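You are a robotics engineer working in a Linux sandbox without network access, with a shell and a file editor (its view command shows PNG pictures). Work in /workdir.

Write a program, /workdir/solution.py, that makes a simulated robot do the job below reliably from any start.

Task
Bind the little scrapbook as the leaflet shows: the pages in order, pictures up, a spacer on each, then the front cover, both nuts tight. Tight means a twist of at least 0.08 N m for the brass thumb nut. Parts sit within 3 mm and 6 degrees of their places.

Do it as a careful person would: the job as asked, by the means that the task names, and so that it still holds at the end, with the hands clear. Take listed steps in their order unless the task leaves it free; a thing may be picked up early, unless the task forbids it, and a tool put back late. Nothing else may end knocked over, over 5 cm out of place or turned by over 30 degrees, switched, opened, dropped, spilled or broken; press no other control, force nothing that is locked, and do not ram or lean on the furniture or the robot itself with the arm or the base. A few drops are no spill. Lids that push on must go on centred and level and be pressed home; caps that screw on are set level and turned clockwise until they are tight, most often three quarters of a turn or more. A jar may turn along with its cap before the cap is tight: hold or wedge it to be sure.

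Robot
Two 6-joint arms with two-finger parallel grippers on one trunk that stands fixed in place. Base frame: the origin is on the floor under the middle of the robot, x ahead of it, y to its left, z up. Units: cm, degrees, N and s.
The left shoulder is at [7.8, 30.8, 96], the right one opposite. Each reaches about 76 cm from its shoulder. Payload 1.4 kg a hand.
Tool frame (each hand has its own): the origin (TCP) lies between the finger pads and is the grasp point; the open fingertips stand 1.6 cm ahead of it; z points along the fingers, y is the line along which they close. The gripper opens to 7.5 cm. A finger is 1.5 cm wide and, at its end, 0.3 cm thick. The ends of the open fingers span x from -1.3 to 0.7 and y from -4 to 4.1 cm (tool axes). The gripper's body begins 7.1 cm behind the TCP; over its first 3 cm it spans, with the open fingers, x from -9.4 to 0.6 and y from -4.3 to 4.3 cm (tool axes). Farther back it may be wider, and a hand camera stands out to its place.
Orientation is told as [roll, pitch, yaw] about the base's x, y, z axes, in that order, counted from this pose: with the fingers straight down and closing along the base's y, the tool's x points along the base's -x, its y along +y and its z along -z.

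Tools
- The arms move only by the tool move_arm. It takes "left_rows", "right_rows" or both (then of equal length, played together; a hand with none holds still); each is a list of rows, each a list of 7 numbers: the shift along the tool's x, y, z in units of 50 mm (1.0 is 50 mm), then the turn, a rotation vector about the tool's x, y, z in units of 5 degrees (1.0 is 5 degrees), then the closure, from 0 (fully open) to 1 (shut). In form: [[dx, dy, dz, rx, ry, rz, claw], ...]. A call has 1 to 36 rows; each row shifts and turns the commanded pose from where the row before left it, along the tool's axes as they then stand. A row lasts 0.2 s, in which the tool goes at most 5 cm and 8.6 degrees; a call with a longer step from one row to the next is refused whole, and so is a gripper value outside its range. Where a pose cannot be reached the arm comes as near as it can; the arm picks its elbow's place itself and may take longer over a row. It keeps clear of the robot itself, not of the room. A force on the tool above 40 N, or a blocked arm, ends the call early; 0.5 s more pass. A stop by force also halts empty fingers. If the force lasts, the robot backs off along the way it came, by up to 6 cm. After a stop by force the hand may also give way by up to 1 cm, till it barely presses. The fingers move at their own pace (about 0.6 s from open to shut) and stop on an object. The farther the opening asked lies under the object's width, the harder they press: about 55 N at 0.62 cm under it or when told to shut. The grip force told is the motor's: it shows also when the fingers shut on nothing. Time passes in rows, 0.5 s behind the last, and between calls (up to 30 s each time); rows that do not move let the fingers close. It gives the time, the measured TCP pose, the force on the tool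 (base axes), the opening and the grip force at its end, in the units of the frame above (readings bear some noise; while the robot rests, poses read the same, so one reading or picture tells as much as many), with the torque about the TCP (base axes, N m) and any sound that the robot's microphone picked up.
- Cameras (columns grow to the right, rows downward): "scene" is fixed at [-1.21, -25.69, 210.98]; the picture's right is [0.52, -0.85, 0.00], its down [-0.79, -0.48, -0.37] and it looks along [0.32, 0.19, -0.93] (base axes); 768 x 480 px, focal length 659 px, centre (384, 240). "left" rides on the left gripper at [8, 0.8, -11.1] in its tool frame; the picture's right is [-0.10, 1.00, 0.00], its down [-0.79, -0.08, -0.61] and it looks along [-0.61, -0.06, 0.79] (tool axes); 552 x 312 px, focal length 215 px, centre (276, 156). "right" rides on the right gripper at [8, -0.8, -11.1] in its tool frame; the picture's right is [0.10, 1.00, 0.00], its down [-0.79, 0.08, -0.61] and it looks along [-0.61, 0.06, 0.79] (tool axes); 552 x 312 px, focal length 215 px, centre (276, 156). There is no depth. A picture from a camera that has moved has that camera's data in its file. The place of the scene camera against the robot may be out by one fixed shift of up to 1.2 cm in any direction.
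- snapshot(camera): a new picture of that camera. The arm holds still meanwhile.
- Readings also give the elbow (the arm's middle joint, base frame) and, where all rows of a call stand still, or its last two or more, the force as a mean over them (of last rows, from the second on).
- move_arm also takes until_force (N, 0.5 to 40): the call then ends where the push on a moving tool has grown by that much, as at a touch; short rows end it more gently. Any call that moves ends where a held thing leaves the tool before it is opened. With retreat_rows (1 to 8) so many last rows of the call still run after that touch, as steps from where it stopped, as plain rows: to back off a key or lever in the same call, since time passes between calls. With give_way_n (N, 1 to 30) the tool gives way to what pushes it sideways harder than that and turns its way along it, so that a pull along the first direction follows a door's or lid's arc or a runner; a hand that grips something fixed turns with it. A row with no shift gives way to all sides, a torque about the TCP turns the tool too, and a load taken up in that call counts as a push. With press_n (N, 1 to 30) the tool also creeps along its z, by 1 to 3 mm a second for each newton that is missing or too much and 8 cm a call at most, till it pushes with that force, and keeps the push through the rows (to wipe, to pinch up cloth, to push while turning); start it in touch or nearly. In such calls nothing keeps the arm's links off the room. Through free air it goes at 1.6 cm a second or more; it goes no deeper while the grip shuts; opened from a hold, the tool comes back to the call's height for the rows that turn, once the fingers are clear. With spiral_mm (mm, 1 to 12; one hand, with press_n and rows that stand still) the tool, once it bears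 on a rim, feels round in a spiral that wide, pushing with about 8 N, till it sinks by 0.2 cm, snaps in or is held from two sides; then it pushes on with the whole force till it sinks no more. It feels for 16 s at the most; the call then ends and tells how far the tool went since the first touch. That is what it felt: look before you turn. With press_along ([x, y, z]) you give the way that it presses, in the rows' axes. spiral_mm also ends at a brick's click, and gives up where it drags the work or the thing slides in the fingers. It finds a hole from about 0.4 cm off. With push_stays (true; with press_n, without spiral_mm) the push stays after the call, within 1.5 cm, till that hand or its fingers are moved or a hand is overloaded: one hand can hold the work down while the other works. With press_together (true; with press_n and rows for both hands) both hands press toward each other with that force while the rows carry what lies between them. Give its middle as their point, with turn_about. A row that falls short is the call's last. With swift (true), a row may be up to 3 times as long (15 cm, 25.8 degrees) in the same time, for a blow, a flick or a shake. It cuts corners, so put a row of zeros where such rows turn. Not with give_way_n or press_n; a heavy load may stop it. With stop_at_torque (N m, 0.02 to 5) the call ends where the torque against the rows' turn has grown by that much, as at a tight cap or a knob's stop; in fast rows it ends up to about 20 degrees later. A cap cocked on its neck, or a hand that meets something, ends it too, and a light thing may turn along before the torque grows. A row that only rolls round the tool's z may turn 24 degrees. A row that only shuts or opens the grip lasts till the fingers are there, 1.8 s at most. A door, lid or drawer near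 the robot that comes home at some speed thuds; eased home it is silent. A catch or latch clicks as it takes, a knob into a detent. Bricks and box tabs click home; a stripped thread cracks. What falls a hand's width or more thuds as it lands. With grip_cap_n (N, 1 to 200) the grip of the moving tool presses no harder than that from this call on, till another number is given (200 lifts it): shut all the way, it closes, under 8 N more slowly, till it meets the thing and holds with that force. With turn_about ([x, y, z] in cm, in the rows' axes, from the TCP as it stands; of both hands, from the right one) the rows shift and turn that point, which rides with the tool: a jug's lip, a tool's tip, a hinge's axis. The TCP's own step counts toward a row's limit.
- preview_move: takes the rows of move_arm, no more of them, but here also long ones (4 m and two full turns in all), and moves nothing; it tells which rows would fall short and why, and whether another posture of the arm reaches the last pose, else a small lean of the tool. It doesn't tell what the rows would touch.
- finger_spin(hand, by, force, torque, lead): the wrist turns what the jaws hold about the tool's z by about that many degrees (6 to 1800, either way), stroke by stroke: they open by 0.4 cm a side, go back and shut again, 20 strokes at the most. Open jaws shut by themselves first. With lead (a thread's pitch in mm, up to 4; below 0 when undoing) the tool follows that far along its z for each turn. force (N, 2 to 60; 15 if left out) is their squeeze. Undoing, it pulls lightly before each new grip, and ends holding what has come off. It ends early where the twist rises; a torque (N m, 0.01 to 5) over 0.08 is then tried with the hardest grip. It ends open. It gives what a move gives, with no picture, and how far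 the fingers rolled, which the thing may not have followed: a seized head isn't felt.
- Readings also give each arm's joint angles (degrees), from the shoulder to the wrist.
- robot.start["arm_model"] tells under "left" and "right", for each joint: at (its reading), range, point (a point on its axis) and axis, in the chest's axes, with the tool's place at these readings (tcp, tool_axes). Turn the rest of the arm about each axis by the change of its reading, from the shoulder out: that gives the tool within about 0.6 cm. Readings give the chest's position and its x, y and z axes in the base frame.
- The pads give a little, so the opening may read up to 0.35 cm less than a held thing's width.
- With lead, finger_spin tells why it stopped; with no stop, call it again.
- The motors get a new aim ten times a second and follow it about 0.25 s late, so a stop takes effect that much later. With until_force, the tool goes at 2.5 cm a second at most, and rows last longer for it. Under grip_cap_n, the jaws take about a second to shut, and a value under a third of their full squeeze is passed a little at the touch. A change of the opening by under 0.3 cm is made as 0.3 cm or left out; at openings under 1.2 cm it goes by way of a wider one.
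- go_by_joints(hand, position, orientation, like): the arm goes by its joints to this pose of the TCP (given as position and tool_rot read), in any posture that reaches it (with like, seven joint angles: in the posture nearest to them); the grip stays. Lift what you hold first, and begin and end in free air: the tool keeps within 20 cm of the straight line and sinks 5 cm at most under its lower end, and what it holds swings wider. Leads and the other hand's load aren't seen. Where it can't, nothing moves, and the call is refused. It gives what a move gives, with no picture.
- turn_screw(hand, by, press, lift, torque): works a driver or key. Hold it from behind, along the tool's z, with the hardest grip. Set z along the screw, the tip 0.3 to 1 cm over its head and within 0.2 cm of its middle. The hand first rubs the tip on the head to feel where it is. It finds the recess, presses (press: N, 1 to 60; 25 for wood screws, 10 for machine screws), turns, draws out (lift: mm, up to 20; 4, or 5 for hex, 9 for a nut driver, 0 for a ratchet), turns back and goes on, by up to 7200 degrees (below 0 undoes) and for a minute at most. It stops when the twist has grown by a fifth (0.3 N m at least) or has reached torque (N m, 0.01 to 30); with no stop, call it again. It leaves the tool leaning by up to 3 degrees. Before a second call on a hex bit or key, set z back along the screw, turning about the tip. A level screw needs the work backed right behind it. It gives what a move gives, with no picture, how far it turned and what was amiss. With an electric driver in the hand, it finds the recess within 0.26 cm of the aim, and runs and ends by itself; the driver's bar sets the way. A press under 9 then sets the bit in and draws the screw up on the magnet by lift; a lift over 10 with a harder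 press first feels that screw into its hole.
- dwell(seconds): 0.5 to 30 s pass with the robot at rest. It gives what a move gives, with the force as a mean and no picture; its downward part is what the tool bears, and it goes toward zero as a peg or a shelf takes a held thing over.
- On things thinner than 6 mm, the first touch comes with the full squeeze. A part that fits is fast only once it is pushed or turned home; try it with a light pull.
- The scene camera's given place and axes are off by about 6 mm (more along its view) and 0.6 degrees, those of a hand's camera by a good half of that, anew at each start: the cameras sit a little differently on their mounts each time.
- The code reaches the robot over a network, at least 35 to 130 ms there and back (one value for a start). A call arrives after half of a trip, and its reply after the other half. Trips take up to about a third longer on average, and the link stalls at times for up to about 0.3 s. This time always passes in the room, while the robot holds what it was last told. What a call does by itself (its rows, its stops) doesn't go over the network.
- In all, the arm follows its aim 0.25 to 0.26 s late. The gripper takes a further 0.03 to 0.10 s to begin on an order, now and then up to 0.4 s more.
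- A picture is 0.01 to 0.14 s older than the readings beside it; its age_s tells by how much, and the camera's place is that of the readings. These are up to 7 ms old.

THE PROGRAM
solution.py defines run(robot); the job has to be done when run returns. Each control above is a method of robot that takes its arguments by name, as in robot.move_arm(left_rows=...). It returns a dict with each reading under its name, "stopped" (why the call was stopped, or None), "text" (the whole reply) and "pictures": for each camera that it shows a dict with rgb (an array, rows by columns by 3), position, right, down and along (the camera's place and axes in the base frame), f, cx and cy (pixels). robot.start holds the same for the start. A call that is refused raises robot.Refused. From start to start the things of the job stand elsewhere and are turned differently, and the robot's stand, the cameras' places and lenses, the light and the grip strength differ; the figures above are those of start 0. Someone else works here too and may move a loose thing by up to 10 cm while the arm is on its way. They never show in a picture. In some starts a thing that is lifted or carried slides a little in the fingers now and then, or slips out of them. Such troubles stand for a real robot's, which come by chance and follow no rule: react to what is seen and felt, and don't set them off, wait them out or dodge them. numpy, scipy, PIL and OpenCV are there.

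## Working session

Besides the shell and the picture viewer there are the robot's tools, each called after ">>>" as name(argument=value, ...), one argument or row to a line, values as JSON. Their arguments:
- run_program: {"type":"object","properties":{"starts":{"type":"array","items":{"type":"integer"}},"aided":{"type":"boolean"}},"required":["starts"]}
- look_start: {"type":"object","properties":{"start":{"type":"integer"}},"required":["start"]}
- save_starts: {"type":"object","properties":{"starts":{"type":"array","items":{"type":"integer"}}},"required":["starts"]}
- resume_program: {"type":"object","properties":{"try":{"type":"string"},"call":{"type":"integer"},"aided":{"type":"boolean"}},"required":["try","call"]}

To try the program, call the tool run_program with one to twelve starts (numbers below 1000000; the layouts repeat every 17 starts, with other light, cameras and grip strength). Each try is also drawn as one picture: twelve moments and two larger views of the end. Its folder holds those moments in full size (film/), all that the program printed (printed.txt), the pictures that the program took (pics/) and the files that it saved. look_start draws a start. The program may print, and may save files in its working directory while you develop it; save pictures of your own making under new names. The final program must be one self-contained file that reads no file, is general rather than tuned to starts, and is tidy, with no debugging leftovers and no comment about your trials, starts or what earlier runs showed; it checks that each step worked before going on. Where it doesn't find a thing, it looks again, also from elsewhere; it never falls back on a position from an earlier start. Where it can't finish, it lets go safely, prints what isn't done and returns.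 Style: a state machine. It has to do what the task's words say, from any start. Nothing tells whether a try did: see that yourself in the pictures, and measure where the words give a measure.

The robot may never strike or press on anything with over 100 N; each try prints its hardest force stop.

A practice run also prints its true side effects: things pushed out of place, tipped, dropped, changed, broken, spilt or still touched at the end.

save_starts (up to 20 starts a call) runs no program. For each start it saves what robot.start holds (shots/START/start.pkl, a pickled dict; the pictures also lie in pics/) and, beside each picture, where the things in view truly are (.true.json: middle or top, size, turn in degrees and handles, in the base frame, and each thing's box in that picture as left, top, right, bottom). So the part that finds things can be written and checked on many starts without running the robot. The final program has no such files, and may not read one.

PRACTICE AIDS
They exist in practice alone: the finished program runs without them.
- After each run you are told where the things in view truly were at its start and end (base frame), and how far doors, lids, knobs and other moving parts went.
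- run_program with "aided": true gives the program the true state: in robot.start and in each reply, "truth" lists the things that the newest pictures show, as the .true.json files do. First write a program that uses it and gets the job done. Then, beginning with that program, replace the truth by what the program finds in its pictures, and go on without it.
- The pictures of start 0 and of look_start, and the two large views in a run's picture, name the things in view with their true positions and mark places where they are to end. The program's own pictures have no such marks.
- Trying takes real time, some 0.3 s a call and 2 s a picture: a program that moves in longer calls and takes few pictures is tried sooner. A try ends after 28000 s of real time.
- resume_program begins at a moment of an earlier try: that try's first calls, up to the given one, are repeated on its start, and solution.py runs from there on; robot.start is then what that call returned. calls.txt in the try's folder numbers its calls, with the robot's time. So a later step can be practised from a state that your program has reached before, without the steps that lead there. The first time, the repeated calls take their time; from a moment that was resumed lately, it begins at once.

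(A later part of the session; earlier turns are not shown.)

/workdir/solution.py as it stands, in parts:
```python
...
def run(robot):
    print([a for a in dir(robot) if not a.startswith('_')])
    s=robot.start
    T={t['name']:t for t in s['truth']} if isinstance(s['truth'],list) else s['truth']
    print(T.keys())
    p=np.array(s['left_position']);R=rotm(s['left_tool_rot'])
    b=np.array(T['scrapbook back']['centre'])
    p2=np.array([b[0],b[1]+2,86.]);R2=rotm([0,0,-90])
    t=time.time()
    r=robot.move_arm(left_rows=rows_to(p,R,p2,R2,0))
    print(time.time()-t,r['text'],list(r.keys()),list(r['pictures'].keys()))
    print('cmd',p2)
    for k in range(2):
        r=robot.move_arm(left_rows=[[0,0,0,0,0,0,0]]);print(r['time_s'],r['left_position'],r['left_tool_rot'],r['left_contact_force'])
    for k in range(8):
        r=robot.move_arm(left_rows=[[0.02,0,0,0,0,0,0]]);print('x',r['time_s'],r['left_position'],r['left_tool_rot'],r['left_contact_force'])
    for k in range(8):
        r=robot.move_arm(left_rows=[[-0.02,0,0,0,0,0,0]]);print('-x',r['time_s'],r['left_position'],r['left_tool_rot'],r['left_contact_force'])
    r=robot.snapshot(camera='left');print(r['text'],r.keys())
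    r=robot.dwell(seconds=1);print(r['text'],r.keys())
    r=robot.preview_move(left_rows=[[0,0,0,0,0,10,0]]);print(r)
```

```bash
cd /workdir; mkdir -p dev; cat > dev/kin.py <<'EOF'
import numpy as np, pickle
from scipy.spatial.transform import Rotation as Rot
R0=np.diag([-1.,1,-1])
def rotm(rpy): return Rot.from_euler('xyz',rpy,degrees=True).as_matrix()@R0
class Kin:
    def __init__(s,start,hand):
        m=start['arm_model'][hand]; k=[0,1,3,4,5,6]
        s.at=np.array(m['at'])[k]; s.rng=np.array(m['range'])[k]
        c=np.array(start['chest position'])
        s.pt=np.array(m['point'])[k]+c; s.ax=np.array(m['axis'])[k]
        s.ax/=np.linalg.norm(s.ax,axis=1)[:,None]
        s.tcp=np.array(m['tcp'])+c; s.R=np.array(m['tool_axes']).T
    def fk(s,q,jac=False):
        R=np.eye(3);t=np.zeros(3);A=[];P=[]
        for i in range(6):
            a=R@s.ax[i];p=R@s.pt[i]+t;A.append(a);P.append(p)
            Q=Rot.from_rotvec(a*np.radians(q[i]-s.at[i])).as_matrix()
            R=Q@R;t=Q@(t-p)+p
        p=R@s.tcp+t;Rt=R@s.R
        if jac:
            J=np.array([np.r_[np.cross(a,p-o),a] for a,o in zip(A,P)]).T
            return p,Rt,J,np.array(P)
        return p,Rt
    def ik(s,p,R,q0,it=60,lim=True):
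        q=np.array(q0,float)
        for _ in range(it):
            pc,Rc,J,_=s.fk(q,True)
            e=np.r_[p-pc,20*Rot.from_matrix(R@Rc.T).as_rotvec()]
            J=J.copy();J[3:]*=20
            if np.linalg.norm(e)<1e-3: break
            dq=np.degrees(np.linalg.solve(J.T@J+0.3*np.eye(6),J.T@e))
            dq*=min(1,15/np.abs(dq).max())
            q=q+dq
            if lim: q=np.clip(q,s.rng[:,0],s.rng[:,1])
        return q,np.linalg.norm(e)
EOF
python3 -c "
import sys;sys.path.insert(0,'dev')
from kin import *
np.set_printoptions(precision=1,suppress=True,linewidth=150)
for i in [0,1,8,10,11,13,15,12,6]:
    s=pickle.load(open(f'shots/{i}/start.pkl','rb'))
    print(i,s['arm_model']['left']['point'][0],s['arm_model']['right']['point'][0],s['arm_model']['right']['range'])
s=pickle.load(open(f'shots/2/start.pkl','rb'))
K=Kin(s,'left')
print(K.fk([37.9, 58.1, 32.6, 87.6, 90.2, -19.3])[0])
p,R,J,P=K.fk([0,0,90,90,90,0],True);print(P,p)
for z in [75,77,80,83,86,90,95]:
  o=[]
  for tilt in [0,3,6,10,15,20,30,45]:
    q=[0,20,90,70,90,0];best=None
    for r in np.arange(35,80,.25):
        q,e=K.ik(np.array([6+r,30,z]),rotm([0,-tilt,0]),q)
        if e>0.05:
            if best: break
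        else: best=(r,q)
    o.append(f'{tilt}:{best[0]:.1f}({best[1][2]:.0f},{best[1][3]:.0f})')
  print(z,' '.join(o))
"
```

```text
0 [6.0, 30.0, -4.09] [6.0, -30.0, -4.09] [[-148.0, 173.0], [-88.0, 118.0], [0.0, 0.0], [2.0, 175.0], [-88.0, 88.0], [2.0, 178.0], [-118.0, 118.0]]
1 [6.0, 30.0, -4.09] [6.0, -30.0, -4.09] [[-148.0, 173.0], [-88.0, 118.0], [0.0, 0.0], [2.0, 175.0], [-88.0, 88.0], [2.0, 178.0], [-118.0, 118.0]]
8 [6.0, 30.0, -4.09] [6.0, -30.0, -4.09] [[-148.0, 173.0], [-88.0, 118.0], [0.0, 0.0], [2.0, 175.0], [-88.0, 88.0], [2.0, 178.0], [-118.0, 118.0]]
10 [6.0, 30.0, -4.09] [6.0, -30.0, -4.09] [[-148.0, 173.0], [-88.0, 118.0], [0.0, 0.0], [2.0, 175.0], [-88.0, 88.0], [2.0, 178.0], [-118.0, 118.0]]
11 [6.0, 30.0, -4.09] [6.0, -30.0, -4.09] [[-148.0, 173.0], [-88.0, 118.0], [0.0, 0.0], [2.0, 175.0], [-88.0, 88.0], [2.0, 178.0], [-118.0, 118.0]]
13 [6.0, 30.0, -4.09] [6.0, -30.0, -4.09] [[-148.0, 173.0], [-88.0, 118.0], [0.0, 0.0], [2.0, 175.0], [-88.0, 88.0], [2.0, 178.0], [-118.0, 118.0]]
15 [6.0, 30.0, -4.09] [6.0, -30.0, -4.09] [[-148.0, 173.0], [-88.0, 118.0], [0.0, 0.0], [2.0, 175.0], [-88.0, 88.0], [2.0, 178.0], [-118.0, 118.0]]
12 [6.0, 30.0, -4.09] [6.0, -30.0, -4.09] [[-148.0, 173.0], [-88.0, 118.0], [0.0, 0.0], [2.0, 175.0], [-88.0, 88.0], [2.0, 178.0], [-118.0, 118.0]]
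6 [6.0, 30.0, -4.09] [6.0, -30.0, -4.09] [[-148.0, 173.0], [-88.0, 118.0], [0.0, 0.0], [2.0, 175.0], [-88.0, 88.0], [2.0, 178.0], [-118.0, 118.0]]
[42.8  3.2 91.5]
[[  6.   30.   91.9]
 [  8.   30.   96. ]
 [  8.   30.  122.4]
 [ 32.5  30.  128.4]
 [ 36.4  30.  121. ]
 [ 32.5  30.  117.5]] [ 28.1  30.  104.4]
75 0:49.0(22,76) 3:50.2(22,73) 6:51.5(22,70) 10:53.2(20,67) 15:55.5(14,65) 20:57.5(21,56) 30:61.8(18,46) 45:67.5(14,30)
77 0:49.0(14,82) 3:50.2(14,79) 6:51.5(14,76) 10:53.0(23,68) 15:55.2(19,65) 20:57.5(14,62) 30:61.5(23,46) 45:67.5(14,32)
80 0:48.5(20,82) 3:49.8(20,79) 6:51.0(20,77) 10:52.8(16,74) 15:54.8(22,66) 20:57.0(19,62) 30:61.2(20,51) 45:67.2(20,32)
83 0:48.0(17,87) 3:49.2(14,86) 6:50.5(14,83) 10:52.0(23,74) 15:54.2(20,71) 20:56.5(14,69) 30:60.8(20,54) 45:67.0(15,38)
86 0:47.0(25,86) 3:48.2(24,84) 6:49.8(14,86) 10:51.2(22,78) 15:53.5(19,75) 20:55.8(14,72) 30:60.0(22,56) 45:66.5(14,42)
90 0:45.2(32,88) 3:46.8(28,87) 6:48.2(21,87) 10:50.0(19,85) 15:52.2(14,82) 20:54.5(14,77) 30:59.0(14,65) 45:65.5(18,45)
95 0:41.5(46,87) 3:43.5(39,88) 6:45.2(34,87) 10:47.5(26,87) 15:50.0(14,88) 20:52.2(14,83) 30:56.8(22,67) 45:63.8(20,50)
```

```bash
cd /workdir; cat > dev/reach.py <<'EOF'
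import sys;sys.path.insert(0,'dev')
from kin import *
s=pickle.load(open(f'shots/2/start.pkl','rb'))
K={h:Kin(s,h) for h in ['left','right']}
np.set_printoptions(precision=2,suppress=True,linewidth=150)
for h in K:
    p,R,J,P=K[h].fk([0,0,90,90,90,0],True);print(h,P,p,R,J[3:].T)
# closed-form IK
def aik(h,p,R):
    sh=np.array([6,30. if h=='left' else -30,96])
    z=R[:,2]; w=p-R@np.array([4.4,0,16.6])   # on the j5 axis
    d=w-sh; a=np.arctan2(d[1],d[0]); r=np.hypot(d[0],d[1])
    er=np.array([np.cos(a),np.sin(a),0]); et=np.array([-np.sin(a),np.cos(a),0])
    side=np.arcsin(z@et); pitch=np.arctan2(z@er,-z[2])
    u=np.array([r-2-7.4*np.sin(pitch), d[2]+7.4*np.cos(pitch)])
    L1,L2=26.4,np.hypot(24.5,6);D=np.linalg.norm(u)
    c=(D*D-L1*L1-L2*L2)/(2*L1*L2)
    if c>1: return None
    e=np.arccos(c); j3=np.degrees(e+np.arctan2(6,24.5))
    j2=np.degrees(np.arctan2(u[0],u[1])-np.arctan2(L2*np.sin(e),L1+L2*np.cos(e)))
    j4=180-np.degrees(pitch)-j2-j3
    ax5=er*np.cos(pitch)+np.array([0,0,1])*np.sin(pitch)
    x=-R[:,0]; j6=np.degrees(np.arctan2(np.cross(ax5,x)@(-z),ax5@x))
    return np.array([np.degrees(a),j2,j3,j4,np.degrees(side),j6])
def ok(h,p,R):
    q=aik(h,p,R)
    return q is not None and q[2]>26 and abs(q[3])<85 and abs(q[5])<113
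def Rt(yaw,al,be=0):
    return Rot.from_euler('y',-be,degrees=True).as_matrix()@Rot.from_euler('x',al,degrees=True).as_matrix()@rotm([0,0,yaw])
if __name__=='__main__':
  q=[20,40,60,60,80,30]
  for h in K: print(aik(h,*K[h].fk(q)))
  def rng(h,ps,yaw,be):
    a=[al for al in range(-50,51,2) if all(ok(h,np.array(p),Rt(yaw,al,be)) for p in ps)]
    return f'{min(a)}..{max(a)}' if a else '-'
  for bx,by in [(47,-15),(52,-5),(47,-5),(47,-10),(47,5),(52,-10),(37,5),(47,0)]:
    print('board',bx,by)
    for name,(dx,dy),g in [('green',(4.2,15),2),('yellow',(4.2,29.5),2),('front',(4.2,-16.6),2),('sp4',(-5.5,-30),None)]:
        gy=g if g is not None else 0; py=g if g is not None else 4.7
        ps=[(bx+dx,by+dy+gy,76.5),(bx+2.5,by+py,77),(bx+2.5,by+py,81.5)]
        print('  ',name.ljust(7),' '.join(f'{h[0]}{yaw:+d}:'+('/'.join(rng(h,ps,yaw,be) for be in (0,8))).ljust(17) for h in K for yaw in (-90,90)))
EOF
python3 dev/reach.py
```

```text
left [[  5.98  30.    91.91]
 [  7.99  30.    96.  ]
 [  7.98  29.99 122.4 ]
 [ 32.48  30.   128.4 ]
 [ 36.43  30.   121.01]
 [ 32.48  30.   117.47]] [ 28.08  29.99 104.37] [[-1. -0.  0.]
 [-0.  1. -0.]
 [-0. -0. -1.]] [[ 0.  0. -1.]
 [ 0.  1.  0.]
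 [ 0.  1.  0.]
 [ 0.  1.  0.]
 [ 1. -0.  0.]
 [-0.  0.  1.]]
right [[  5.98 -30.    91.91]
 [  7.98 -30.    96.  ]
 [  7.98 -30.   122.4 ]
 [ 32.48 -30.   128.4 ]
 [ 36.44 -30.   121.  ]
 [ 32.48 -30.   117.47]] [ 28.08 -30.   104.37] [[-1.  0.  0.]
 [ 0.  1. -0.]
 [-0. -0. -1.]] [[ 0.  0.  1.]
 [ 0.  1.  0.]
 [ 0.  1.  0.]
 [ 0.  1. -0.]
 [-1.  0. -0.]
 [ 0. -0. -1.]]
[-20.02  39.98  60.07  59.93 -10.    30.02]
[ 20.01  39.96  60.14  59.9    9.99 -30.01]
board 47 -15
   green   l-90:-50..-42/-50..-32 l+90:-/-               r-90:-/-               r+90:20..50/10..50    
   yellow  l-90:-50..-42/-50..-32 l+90:-/-               r-90:-/-               r+90:-/44..50         
   front   l-90:-/-               l+90:-/-               r-90:-16..50/-14..50   r+90:-18..50/-30..50  
   sp4     l-90:-/-               l+90:-/-               r-90:-8..46/-6..50     r+90:-12..12/-24..10  
board 52 -5
   green   l-90:-50..-38/-50..-26 l+90:-/-               r-90:-/-               r+90:-/-              
   yellow  l-90:-50..-38/-50..-26 l+90:-/-               r-90:-/-               r+90:-/-              
   front   l-90:-/-               l+90:-/-               r-90:8..50/12..50      r+90:26..50/12..50    
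   sp4     l-90:-/-               l+90:-/-               r-90:26..40/26..46     r+90:32..40/18..38    
board 47 -5
   green   l-90:-50..-20/-50..-10 l+90:-/-               r-90:-/-               r+90:42..50/32..50    
   yellow  l-90:-50..-20/-50..-10 l+90:-/-               r-90:-/-               r+90:-/-              
   front   l-90:-/-               l+90:-/-               r-90:20..50/22..50     r+90:6..50/-4..50     
   sp4     l-90:-/-               l+90:-/-               r-90:-/-               r+90:12..38/2..34     
board 47 -10
   green   l-90:-50..-30/-50..-22 l+90:-/-               r-90:-/-               r+90:32..50/22..50    
   yellow  l-90:-50..-30/-50..-22 l+90:-/-               r-90:-/-               r+90:-/-              
   front   l-90:-/-               l+90:-/-               r-90:-2..50/0..50      r+90:-6..50/-18..50   
   sp4     l-90:-/-               l+90:-/-               r-90:8..50/10..50      r+90:0..26/-10..22    
board 47 5
   green   l-90:-50..4/-50..16    l+90:-50..-2/-50..-4   r-90:-/-               r+90:-/-              
   yellow  l-90:-40..4/-38..16    l+90:-44..-2/-50..-4   r-90:-/-               r+90:-/-              
   front   l-90:-50..-38/-50..-28 l+90:-/-               r-90:-/-               r+90:28..50/18..50    
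   sp4     l-90:-50..-48/-50..-42 l+90:-/-               r-90:-/-               r+90:34..50/26..50    
board 52 -10
   green   l-90:-50..-48/-50..-36 l+90:-/-               r-90:-/-               r+90:-/38..50         
   yellow  l-90:-50..-48/-50..-36 l+90:-/-               r-90:-/-               r+90:-/-              
   front   l-90:-/-               l+90:-/-               r-90:-4..50/-6..50     r+90:16..50/0..50     
   sp4     l-90:-/-               l+90:-/-               r-90:2..48/2..50       r+90:22..30/6..28     
board 37 5
   green   l-90:-50..28/-50..34   l+90:-50..-20/-50..-22 r-90:-/-               r+90:40..50/34..50    
   yellow  l-90:-34..28/-32..34   l+90:-50..-20/-50..-22 r-90:-/-               r+90:-/-              
   front   l-90:-50..-12/-50..-4  l+90:-/-               r-90:-/-               r+90:4..50/-2..50     
   sp4     l-90:-50..-30/-50..-28 l+90:-/-               r-90:-/-               r+90:10..50/4..50     
board 47 0
   green   l-90:-50..-8/-50..2    l+90:-42..-30/-48..-30 r-90:-/-               r+90:-/46..50         
   yellow  l-90:-50..-8/-50..2    l+90:-42..-30/-48..-30 r-90:-/-               r+90:-/-              
   front   l-90:-50..-48/-50..-40 l+90:-/-               r-90:-/-               r+90:18..50/8..50     
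   sp4     l-90:-/-               l+90:-/-               r-90:-/-               r+90:24..48/14..46    
```

```bash
cd /workdir; cat > dev/lib0.py <<'EOF'
import numpy as np, time, pickle
from scipy.spatial.transform import Rotation as Rot
R0=np.diag([-1.,1,-1])
def rotm(rpy): return Rot.from_euler('xyz',rpy,degrees=True).as_matrix()@R0
def Rt(yaw,al=0,be=0):
    return Rot.from_euler('y',-be,degrees=True).as_matrix()@Rot.from_euler('x',al,degrees=True).as_matrix()@rotm([0,0,yaw])
def rows_to(p,R,p2,R2,claw,step=4.0,ang=8.0,nmin=1):
    rv=Rot.from_matrix(R.T@R2).as_rotvec()
    n=int(max(nmin,np.ceil(np.linalg.norm(p2-p)/step),np.ceil(np.degrees(np.linalg.norm(rv))/ang)))
    rows=[];Rc=R.copy()
    for i in range(n):
        d=Rc.T@(p2-p)/n
        rows.append([*(d/5),*(np.degrees(rv)/n/5),claw])
        Rc=Rc@Rot.from_rotvec(rv/n).as_matrix()
    return [[float(x) for x in r] for r in rows]
class Log:
    def __init__(s,robot): s.r=robot;s.log=[dict(name='start',args={},res=robot.start)];s.start=robot.start;s.Refused=robot.Refused;s.note=None
    def __getattr__(s,n):
        def f(**k):
            r=getattr(s.r,n)(**k); s.log.append(dict(name=n,args=k,res=r,note=s.note)); return r
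        return f
    def save(s): pickle.dump(s.log,open('log.pkl','wb'))
class Arm:
    def __init__(s,robot,h):
        s.r=robot;s.h=h;s.last=robot.start;s.p,s.R=s.pose();s.claw=0
    def pose(s): return np.array(s.last[s.h+'_position']),rotm(s.last[s.h+'_tool_rot'])
    def go(s,p,R=None,claw=None,step=4.,ang=8.,nmin=1,**k):
        p=np.array(p,float);R=s.R if R is None else R
        if claw is not None: s.claw=claw
        rows=rows_to(s.p,s.R,p,R,s.claw,step,ang,nmin)
        s.r.note=(s.h,p,R)
        while rows:
            s.last=s.r.move_arm(**{s.h+'_rows':rows[:36]},**k);rows=rows[36:]
        s.p,s.R=p,R
        if s.last['stopped'] or 'out of reach' in s.last['text']:
            print('STOP',s.last['stopped'],[l for l in s.last['text'].split('\n') if 'reach' in l])
        return s.last
    def snap(s): return s.r.snapshot(camera=s.h)
    def show(s,tag=''):
        r=s.last;h=s.h
        print(tag,r['time_s'],np.round(np.array(r[h+'_position'])-s.p,2),np.round(np.degrees(Rot.from_matrix(s.pose()[1]@s.R.T).as_rotvec()),1),r[h+'_contact_force'],[a for i,a in enumerate(r[h+'_joint angles']) if i!=2],r[h+'_width'],r[h+'_finger_force'])
EOF
cat dev/lib0.py > solution.py; cat >> solution.py <<'EOF'
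def run(robot):
    robot=Log(robot)
    try: main(robot)
    finally: robot.save(); print('\n'*30)
def main(robot):
    L=Arm(robot,'left');Rr=Arm(robot,'right')
    bx,by=37,5
    Rr.go([28,-35,95],Rt(0))
    L.go([30,25,92],Rt(-90))
    for (x,y,z),R in [((bx-5,by+16,80),Rt(-90)),((bx+4.2,by+16,80),Rt(-90)),((bx-5,by+30,80),Rt(-90)),((bx+4.2,by+30,80),Rt(-90)),((bx+2.5,by+2,83),Rt(-90)),((bx+2.5,by-1,81),Rt(-90)),((bx+2.5,by+0,81),Rt(-90,-15)),((bx+2.5,by+0,81),Rt(-90,-30)),((bx+2.5,by-3,80),Rt(-90,-30)),((bx+4,by+0,83),Rt(-50,-10)),((bx+6,by+4,81),Rt(0,0,20)),((bx+2.5,by+2,86),Rt(-90,0)),((bx+2.5,by+2,81.5),Rt(-90,-20))]:
        L.go([x,y,z],R);L.show();L.snap()
    p=L.p.copy()
    for ax in range(3):
        for d in [1]*6+[-1]*12+[1]*6:
            p[ax]+=0.1*d; L.go(p); L.show(f'ax{ax} {d}')
    L.go([30,25,95],Rt(-90))
    Rr.go([30,-20,90],Rt(90))
    for (x,y,z),R in [((bx-5.5,by-13.5,79),Rt(90)),((bx-5.5,by-17,79),Rt(90)),((bx-5.5,by-19,79),Rt(90,30)),((bx+4.2,by-14,80),Rt(90)),((bx+4.2,by-27,79),Rt(90)),((bx+4.2,by-27,79),Rt(0)),((bx+4.2,by-27,80),Rt(-90)),((bx+4.2,by-16,80),Rt(-80,10)),((bx-3.5,by-19,79),Rt(0,0,25)),((bx+2.5,by+3,82),Rt(90,30))]:
        if Rr.R[1,0]*R[1,0]<-0.1: Rr.go(Rr.p,Rt(0))
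        Rr.go([x,y,z],R);Rr.show();Rr.snap()
EOF
```

```text
(no output)
```

>>> run_program(
  starts=[12],
)

```text
start 12: the program ran to its end; ended at 106 s after 122 calls; force stops 0; side effects: none; picture: runs/005_start12/film.png
truly, at the start (base frame, cm): blue scrapbook page middle [32.0, 20.0, 75.7], turned -90.0 degrees; grey spacer strip middle [31.5, -8.5, 75.5], turned -90.0 degrees; yellow scrapbook page middle [41.2, 34.5, 75.7], turned -90.0 degrees; grey spacer strip middle [31.5, -14.0, 75.5], turned -90.0 degrees; green scrapbook page middle [41.2, 20.0, 75.7], turned -90.0 degrees; grey spacer strip middle [31.5, -19.5, 75.5], turned -90.0 degrees; pink scrapbook page middle [32.0, 34.5, 75.7], turned -90.0 degrees; grey spacer strip middle [31.5, -25.0, 75.5], turned -90.0 degrees; scrapbook front middle [41.2, -11.6, 75.6], turned -90.0 degrees; brass thumb nut middle [41.2, -22.5, 74.9], turned -90.0 degrees; brass thumb nut middle [42.7, -30.7, 74.9], turned -43.0 degrees; scrapbook back middle [39.5, 4.9, 77.1], turned -90.0 degrees; green craft board middle [37.0, 5.0, 74.6], turned -90.0 degrees
truly, at the end (base frame, cm): blue scrapbook page middle [32.0, 20.0, 75.7], turned -90.0 degrees; grey spacer strip middle [31.5, -8.5, 75.5], turned -90.0 degrees; yellow scrapbook page middle [41.2, 34.5, 75.7], turned -90.0 degrees; grey spacer strip middle [31.5, -14.0, 75.5], turned -90.0 degrees; green scrapbook page middle [41.2, 20.0, 75.7], turned -90.0 degrees; grey spacer strip middle [31.5, -19.5, 75.5], turned -90.0 degrees; pink scrapbook page middle [32.0, 34.5, 75.7], turned -90.0 degrees; grey spacer strip middle [31.5, -25.0, 75.5], turned -90.0 degrees; scrapbook front middle [41.2, -11.6, 75.6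], turned -90.0 degrees; brass thumb nut middle [41.2, -22.5, 74.9], turned -90.0 degrees; brass thumb nut middle [42.7, -30.7, 74.9], turned -43.0 degrees; scrapbook back middle [39.5, 4.9, 77.1], turned -90.0 degrees; green craft board middle [37.0, 5.0, 74.6], turned -90.0 degrees; scrapbook leaflet middle [70.7, 3.9, 86.8], turned -79.0 degrees
[-0.14  0.13 -0.17] [0.8 0.5 0.1] [1.2, -0.3, -1.0] [32.7, 33.3, 99.7, 36.8, 73.7, -55.6] 7.5 0.2
ax2 -1 72.7 [-0.11  0.1  -0.07] [0.7 0.4 0.2] [-0.3, -0.5, -0.1] [32.8, 33.3, 99.7, 36.6, 73.7, -55.6] 7.5 0.0
ax2 -1 73.4 [-0.03  0.12  0.05] [0.7 0.3 0.2] [-0.6, -0.2, 0.5] [32.7, 33.3, 99.7, 36.5, 73.7, -55.6] 7.5 0.0
ax2 -1 74.2 [0.03 0.06 0.14] [0.6 0.1 0.2] [0.7, 0.0, 1.0] [32.7, 33.3, 99.7, 36.3, 73.7, -55.6] 7.5 0.1
ax2 -1 75.0 [0.08 0.03 0.24] [0.5 0.  0.1] [1.1, 0.3, 0.9] [32.7, 33.3, 99.7, 36.1, 73.7, -55.6] 7.5 0.1
ax2 -1 75.7 [0.07 0.03 0.34] [0.5 0.  0.1] [0.8, -0.1, 0.4] [32.7, 33.3, 99.7, 36.1, 73.7, -55.6] 7.5 0.1
ax2 -1 76.5 [0.07 0.01 0.33] [ 0.4 -0.1  0.1] [0.4, -0.7, 1.0] [32.7, 33.3, 99.9, 35.8, 73.7, -55.6] 7.5 0.1
ax2 1 77.3 [0.07 0.01 0.25] [ 0.4 -0.1  0.1] [0.4, 0.0, 0.4] [32.7, 33.3, 99.9, 35.8, 73.7, -55.6] 7.5 0.0
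ax2 1 78.0 [0.08 0.04 0.14] [ 0.4 -0.1  0.1] [-1.0, -0.4, -0.1] [32.7, 33.3, 99.9, 35.8, 73.7, -55.6] 7.5 0.1
ax2 1 78.8 [0.09 0.05 0.06] [ 0.4 -0.1  0.1] [0.5, 0.6, -0.8] [32.7, 33.3, 99.9, 35.8, 73.7, -55.6] 7.5 0.0
ax2 1 79.6 [ 0.06  0.   -0.04] [ 0.4 -0.1  0.1] [-0.5, 0.3, 0.3] [32.8, 33.3, 99.9, 35.9, 73.7, -55.6] 7.5 0.0
ax2 1 80.3 [ 0.08  0.03 -0.14] [ 0.4 -0.1  0.1] [-0.3, 0.3, 0.0] [32.7, 33.3, 99.9, 35.9, 73.7, -55.6] 7.5 0.0
ax2 1 81.1 [ 0.05 -0.01 -0.23] [ 0.4 -0.1  0.1] [-0.6, -0.5, 0.2] [32.8, 33.3, 99.9, 35.9, 73.7, -55.6] 7.5 0.0
 87.5 [-0.09 -0.38  0.4 ] [0.2 0.3 0. ] [-1.3, -1.0, 1.5] [45.0, 31.6, 108.8, 39.7, 89.6, -45.0] 7.5 0.1
 88.4 [-0.37  0.03 -0.42] [-0.4  1.  -0.2] [1.4, 2.1, -1.1] [41.6, 29.4, 114.9, 36.7, 89.7, -48.2] 7.5 0.1
 89.8 [-0.17 -0.01 -0.16] [-0.9  0.4 -0.3] [0.7, 0.3, -1.2] [24.8, 16.2, 135.2, 15.7, 63.7, -61.7] 7.5 0.0
 91.3 [ 0.03 -0.02  0.24] [ 1.  -0.2  0.4] [-2.4, -2.7, 0.3] [35.5, 43.7, 85.2, 50.4, 89.3, -54.9] 7.5 0.1
 92.7 [-0.3   0.13 -0.39] [ 0.   1.2 -0.1] [2.7, 0.8, -0.9] [19.6, 35.2, 104.9, 41.0, 89.6, -70.3] 7.5 0.1
 95.8 [0.05 0.28 0.19] [ 0.3 -0.7  0.8] [-0.5, -0.2, -0.2] [11.8, 39.3, 96.0, 44.0, 89.8, 11.0] 7.5 0.1
 98.9 [-0.29  0.13 -0.44] [-0.   1.3  0.6] [0.8, 1.0, -1.2] [6.0, 30.7, 109.8, 40.7, 89.9, 95.4] 7.5 0.0
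 100.1 [-0.3  -0.46  0.12] [-0.8  0.1 -0. ] [-2.6, -1.0, 0.7] [18.0, 33.8, 105.6, 37.9, 81.2, 98.2] 7.5 0.0
 102.9 [-0.13 -0.09 -0.28] [-0.2  1.2 -0.5] [1.6, -0.1, -0.3] [32.9, 17.2, 134.0, 8.7, 102.9, 31.0] 7.5 0.0
 106.0 [ 0.31 -0.26  0.43] [ 0.5 -1.  -0.7] [-0.1, -0.1, 0.5] [44.7, 44.6, 80.1, 31.9, 69.7, -40.7] 7.5 0.1
```

```bash
cd /workdir; ls runs/005_start12; head -62 runs/005_start12/printed.txt | cut -c1-130 | awk 'NR<=13 || NR<=62' | sed 's/7.5 0\..$//' | sed -n '1,13p;14,38p'; cat > dev/sheet.py <<'EOF'
import pickle,sys,cv2,numpy as np
def pics(run):
    log=pickle.load(open(f'{run}/log.pkl','rb'))
    return [(i,c,p) for i,e in enumerate(log) if i>0 for c,p in e['res'].get('pictures',{}).items()]
def sheet(ims,out,cols=3,sc=1):
    ims=list(ims)
    while len(ims)%cols: ims.append(ims[0]*0)
    im=np.vstack([np.hstack(ims[i:i+cols]) for i in range(0,len(ims),cols)])
    if sc!=1: im=cv2.resize(im,None,fx=sc,fy=sc,interpolation=cv2.INTER_CUBIC)
    cv2.imwrite(out,im)
if __name__=='__main__':
    P=pics(sys.argv[1]);idx=eval(sys.argv[2]);o=[]
    for k in idx:
        im=P[k][2]['rgb'][:,:,::-1].copy();cv2.putText(im,f'{k}:{P[k][0]}',(5,20),0,.6,(0,255,255),2);o.append(cv2.resize(im,(552,312)) if im.shape[0]!=312 else im)
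    sheet(o,'v/a.png',int(sys.argv[3]),float(sys.argv[4]))
EOF
python3 dev/sheet.py runs/005_start12 "[0,1,4,5,6,7,8,10,12,13,15,16,17,21,22]" 3 1
```

```text
calls.txt
film
film.png
log.pkl
pics
printed.txt
solution.py
 6.7 [0.08 0.07 0.56] [ 0.1 -0.6 -0.1] [0.4, 0.4, 0.6] [27.2, 17.7, 127.1, 34.7, 90.3, -62.8] 
 8.0 [-0.03 -0.17  0.28] [ 0.1 -0.7  0.4] [-3.6, 1.1, 0.4] [21.2, 33.0, 104.1, 42.3, 90.4, -68.4] 
 9.6 [-0.35 -0.22 -0.12] [0.6 1.1 0.4] [2.3, -1.2, 0.4] [-0.5, 13.8, 134.8, 32.6, 90.6, -90.0] 
 10.9 [ 0.03 -0.04  0.32] [ 0.6 -0.9  0.5] [-1.5, 0.4, 0.3] [-0.6, 28.4, 111.6, 39.1, 90.6, -90.2] 
 13.1 [0.27 0.2  0.42] [-0.3 -0.7 -0.2] [-2.1, 2.7, 0.5] [38.9, 40.9, 82.5, 55.8, 90.2, -51.2] 
 13.9 [0.29 0.22 0.25] [-0.3 -0.6 -0.1] [-1.6, 2.0, 0.4] [41.9, 47.1, 76.8, 55.5, 90.2, -48.3] 
 15.1 [-0.08  0.28 -0.46] [1.3 0.3 0.4] [0.7, -0.9, -0.1] [36.8, 38.5, 92.7, 40.6, 78.9, -51.9] 
 16.1 [-0.17  0.18 -0.61] [1.2 0.8 0.3] [2.8, -1.6, -0.5] [31.6, 33.0, 104.2, 27.2, 65.4, -54.5] 
 17.0 [-0.11  0.34  0.31] [-0.  -0.1 -0.1] [-1.7, 1.7, 0.6] [34.8, 34.9, 101.7, 25.1, 65.7, -51.4] 
 18.8 [-0.13 -0.27  0.34] [-0.7 -0.5 -0.7] [-4.1, 2.3, 0.8] [34.2, 44.2, 76.2, 53.2, 81.4, -16.1] 
 20.9 [-0.33 -0.12 -0.7 ] [ 0.7  1.5 -0.8] [2.3, -0.8, -0.4] [30.9, 36.3, 97.6, 30.3, 99.7, 28.6] 
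 23.9 [0.14 0.25 0.18] [-0.1 -0.6  0.5] [-2.4, 2.9, -0.1] [39.0, 39.0, 79.2, 61.3, 90.3, -50.4] 
 25.1 [-0.12  0.16 -0.61] [1.4 1.  0.2] [1.5, -1.3, 0.4] [32.8, 34.3, 99.0, 37.1, 73.9, -55.5] 
ax0 1 26.0 [-0.19  0.21 -0.63] [1.4 0.9 0.2] [1.1, -0.1, -0.8] [32.7, 34.4, 99.0, 37.1, 73.9, -55.6] 
ax0 1 26.8 [-0.29  0.21 -0.62] [1.4 1.  0.3] [0.8, -1.4, 0.1] [32.7, 34.3, 99.0, 37.1, 73.9, -55.6] 
ax0 1 27.5 [-0.37  0.27 -0.65] [1.4 1.  0.1] [-1.7, 0.3, -1.0] [32.6, 34.4, 99.0, 37.1, 73.9, -55.7] 
ax0 1 28.3 [-0.45  0.28 -0.63] [1.4 0.9 0.2] [-0.7, -0.7, -1.1] [32.6, 34.3, 99.0, 37.1, 73.9, -55.7] 
ax0 1 29.1 [-0.22  0.31 -0.46] [1.  0.7 0.5] [2.0, 0.0, 0.1] [32.2, 34.3, 98.7, 37.0, 73.7, -55.8] 
ax0 1 29.9 [-0.3   0.31 -0.47] [1.  0.7 0.5] [-1.5, -0.8, 0.2] [32.2, 34.3, 98.7, 37.1, 73.8, -55.8] 
ax0 -1 30.6 [-0.21  0.28 -0.46] [1.  0.7 0.4] [-1.3, -0.3, -0.7] [32.3, 34.3, 98.6, 37.1, 73.8, -55.8] 
ax0 -1 31.4 [-0.11  0.26 -0.46] [1.  0.7 0.4] [-0.6, 0.0, 0.5] [32.3, 34.3, 98.6, 37.0, 73.8, -55.8] 
ax0 -1 32.2 [-0.03  0.23 -0.43] [1.  0.7 0.4] [0.9, -0.8, 0.2] [32.4, 34.3, 98.6, 37.0, 73.8, -55.8] 
ax0 -1 32.9 [ 0.08  0.24 -0.43] [1.  0.7 0.4] [1.3, 0.8, -0.7] [32.3, 34.3, 98.6, 37.0, 73.8, -55.8] 
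ax0 -1 33.7 [ 0.05  0.28 -0.5 ] [1.1 0.8 0.3] [1.1, -1.0, -1.2] [32.4, 34.3, 98.8, 37.1, 73.8, -55.8] 
ax0 -1 34.5 [ 0.07  0.26 -0.54] [1.1 0.9 0.3] [2.2, -1.5, 0.2] [32.5, 34.3, 98.9, 37.1, 73.8, -55.7] 
ax0 -1 35.3 [ 0.04  0.37 -0.63] [1.2 1.  0.2] [2.7, -0.7, -0.1] [32.5, 34.2, 99.3, 36.9, 73.8, -55.7] 
ax0 -1 36.0 [ 0.07  0.31 -0.6 ] [1.2 1.  0.2] [1.4, -0.5, -0.8] [32.5, 34.1, 99.4, 36.9, 73.8, -55.7] 
ax0 -1 36.8 [ 0.08  0.32 -0.65] [1.2 1.  0.1] [1.8, -1.5, 0.2] [32.6, 34.0, 99.6, 36.8, 73.8, -55.7] 
ax0 -1 37.6 [ 0.02  0.4  -0.65] [1.3 1.  0.1] [1.6, 0.3, -0.8] [32.6, 33.7, 100.1, 36.6, 73.8, -55.7] 
ax0 -1 38.4 [ 0.    0.46 -0.7 ] [1.3 1.  0.1] [1.4, -0.8, -0.2] [32.7, 33.6, 100.5, 36.4, 73.8, -55.7] 
ax0 -1 39.1 [-0.02  0.38 -0.59] [1.2 1.  0. ] [2.9, -1.0, -0.8] [32.9, 33.3, 100.7, 36.3, 73.8, -55.5] 
ax0 1 39.9 [-0.11  0.38 -0.64] [1.2 0.9 0.1] [0.6, -0.3, -0.9] [32.9, 33.3, 100.8, 36.2, 73.8, -55.6] 
ax0 1 40.7 [-0.15  0.41 -0.65] [1.2 0.9 0.1] [1.3, -0.4, -1.3] [32.8, 33.3, 100.8, 36.2, 73.8, -55.6] 
ax0 1 41.5 [-0.23  0.44 -0.65] [1.2 0.9 0.2] [-0.2, -0.8, -0.3] [32.7, 33.3, 100.8, 36.1, 73.8, -55.6] 
ax0 1 42.2 [-0.33  0.43 -0.64] [1.2 0.9 0.1] [0.4, -0.6, -1.2] [32.7, 33.3, 100.8, 36.1, 73.8, -55.6] 
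ax0 1 43.0 [-0.39  0.41 -0.63] [1.1 0.9 0.1] [-1.3, 0.2, -0.9] [32.7, 33.3, 100.7, 36.1, 73.8, -55.6] 
ax0 1 43.8 [-0.23  0.32 -0.45] [0.9 0.6 0.2] [-1.1, 1.0, 0.5] [32.6, 33.3, 100.3, 36.1, 73.7, -55.6] 
ax1 1 44.6 [-0.2   0.25 -0.42] [0.9 0.5 0.2] [-0.7, 0.2, -0.1] [32.6, 33.3, 100.3, 36.2, 73.7, -55.7] 
```

View /workdir/v/a.png

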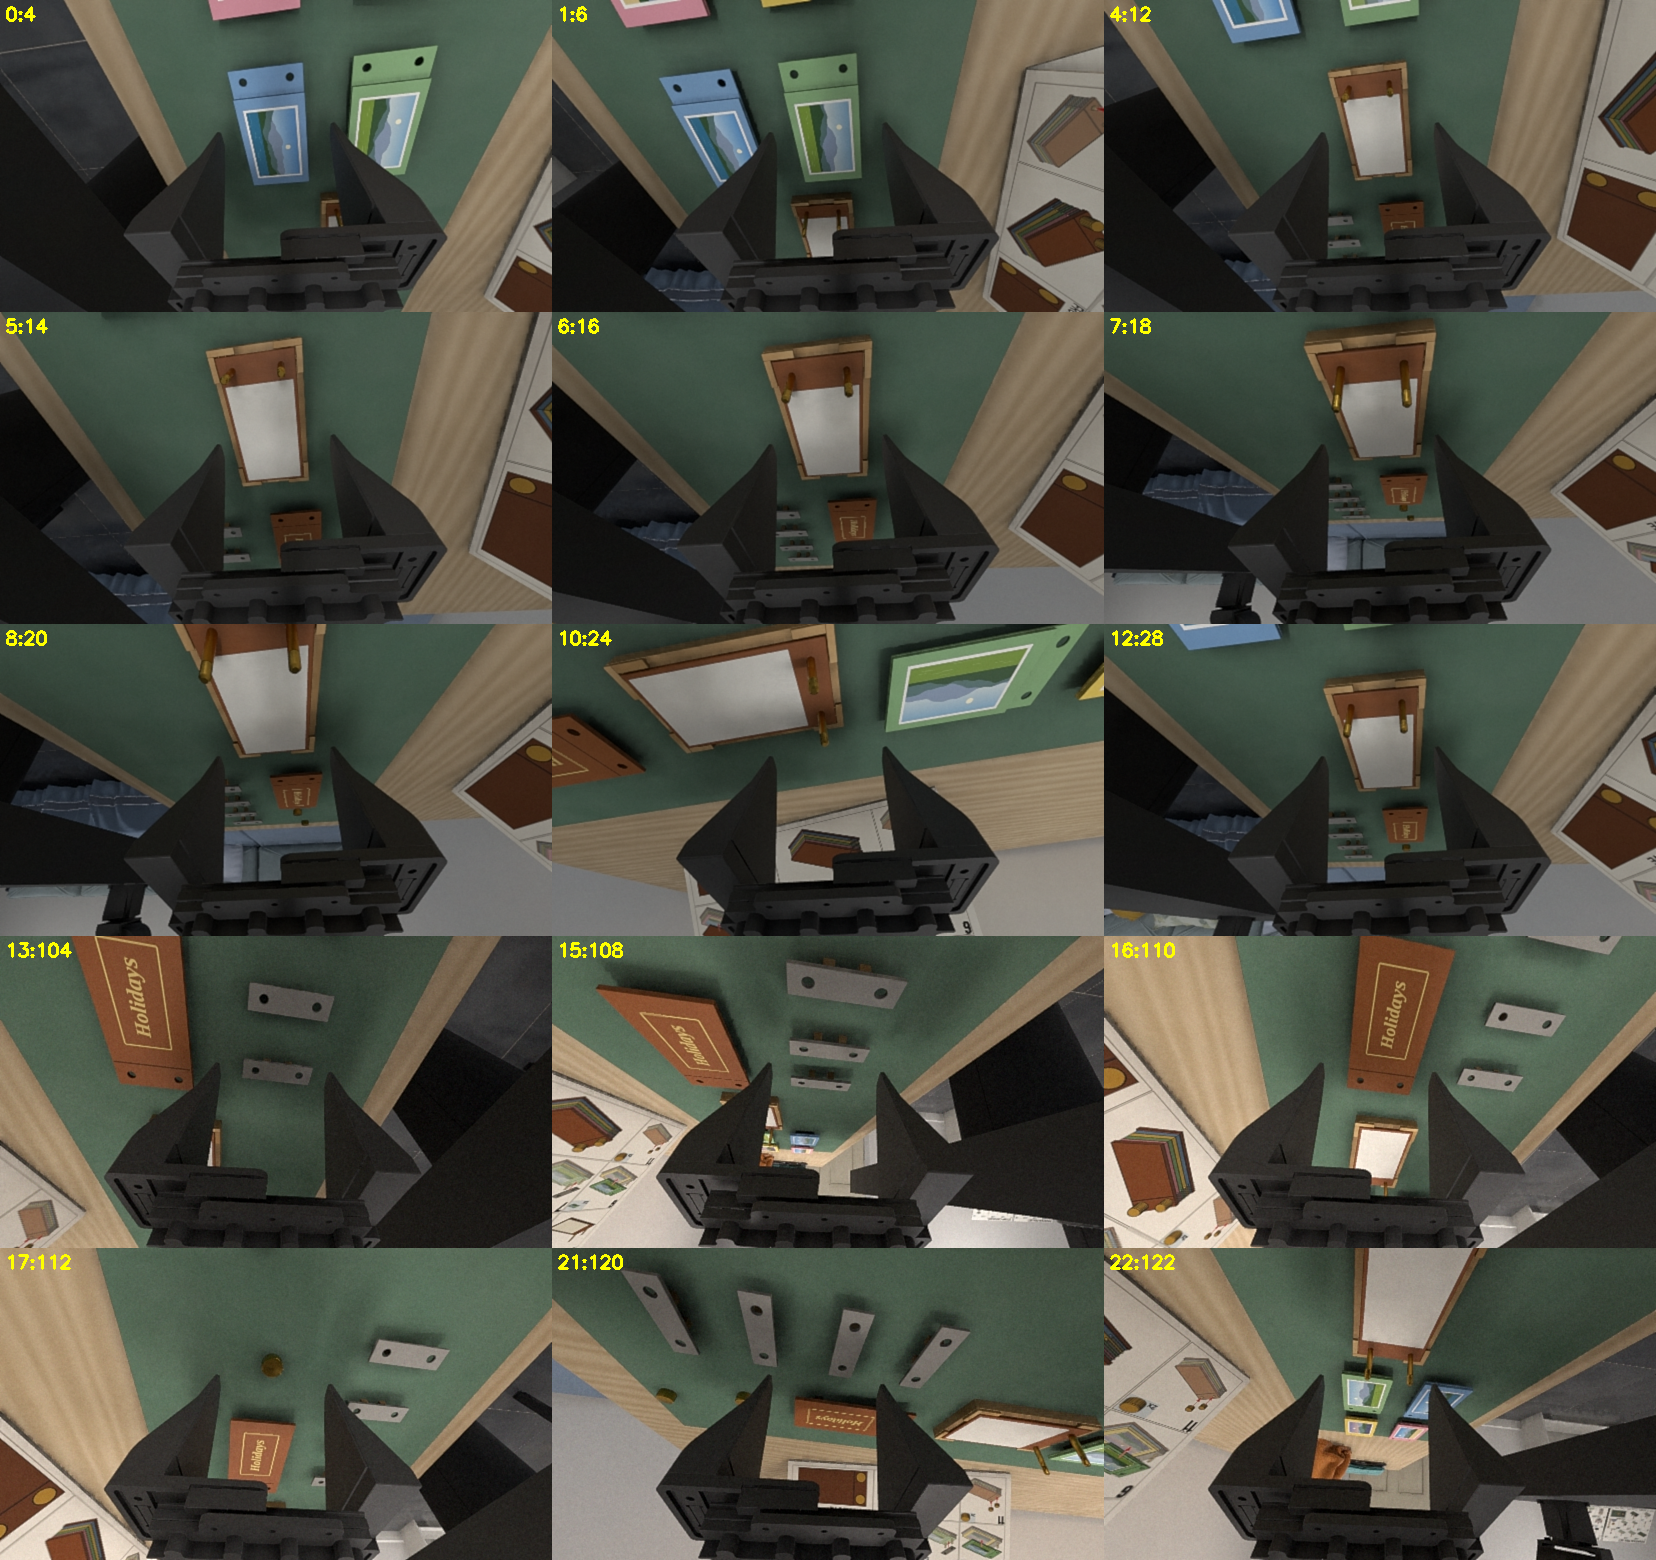

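```bash
cd /workdir; python3 -c "
import sys;sys.path.insert(0,'dev')
from sheet import *
P=pics('runs/005_start12')
def c(k,x,y,w=160,h=130): return cv2.resize(P[k][2]['rgb'][y:y+h,x:x+w,::-1],None,fx=3.4,fy=3.4,interpolation=cv2.INTER_CUBIC)
sheet([c(7,190,5),c(8,170,0),c(10,170,0),c(10,330,0),c(1,190,50),c(15,215,5),c(17,200,70),c(10,40,0),c(13,60,50)],'v/a.png',3)
"
```

```text
(no output)
```

View /workdir/v/a.png

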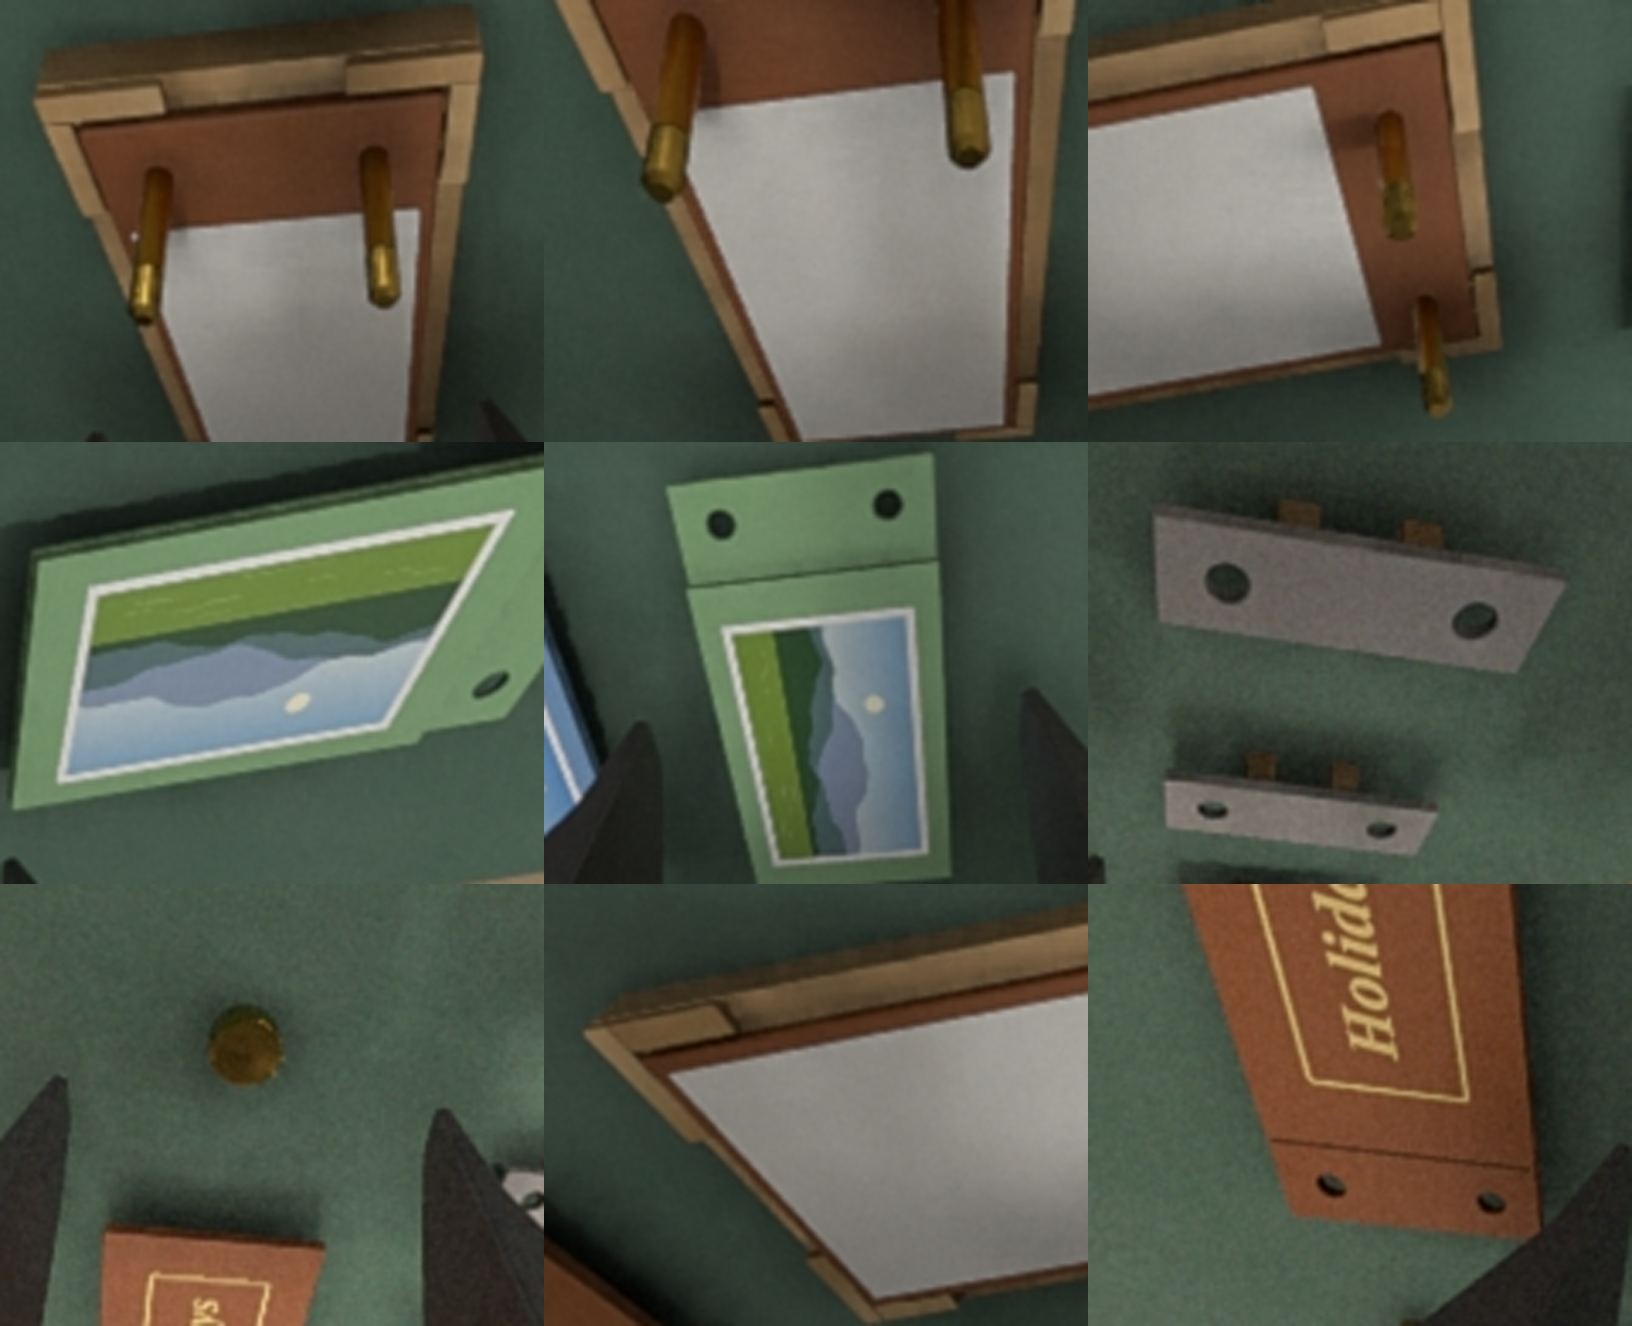

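```bash
cd /workdir
python3 -c "
import sys;sys.path.insert(0,'dev')
from sheet import *
P=pics('runs/005_start12')
def rect(k,x0,y0,pts,W,H,m=1.2,S=45):
    src=np.array([[x0+(u+.5)/3.4-.5,y0+(v+.5)/3.4-.5] for u,v in pts],np.float32)
    dst=(np.array([[0,0],[W,0],[W,H],[0,H]],np.float32)+m)*S
    im=cv2.warpPerspective(P[k][2]['rgb'][:,:,::-1],cv2.getPerspectiveTransform(src,dst),(int(8.4*S),int(14*S)),flags=cv2.INTER_CUBIC)
    for i in range(-1,14):
        cv2.line(im,(0,int((i+m)*S)),(15,int((i+m)*S)),(0,255,255));cv2.line(im,(int((i+m)*S),0),(int((i+m)*S),15),(0,255,255))
    return im
def r2(k,pts,W,H): return rect(k,0,0,[((u+.5)*3.4-.5,(v+.5)*3.4-.5) for u,v in pts],W,H)
a=r2(1,[(226,62.7),(304.3,53),(309.3,177.5),(254.3,181.5)],5.6,11.2)
b=rect(15,215,5,[(68,76),(476,142),(430,232),(72,180)],5.6,1.7)
c=r2(6,[(220.5,47.5),(310.5,40.5),(310.5,161),(251,164)],5.8,11.5)
d=r2(16,[(334,152),(244,154),(255.5,-3),(351,10)],5.8,11.5)
sheet([a,b,c,d],'v/a.png',4)
sheet([cv2.resize(P[k][2]['rgb'][0:190,190:370,::-1],None,fx=3,fy=3,interpolation=cv2.INTER_CUBIC) for k in (1,6,16)],'v/b.png',3)
"
```

```text
(no output)
```

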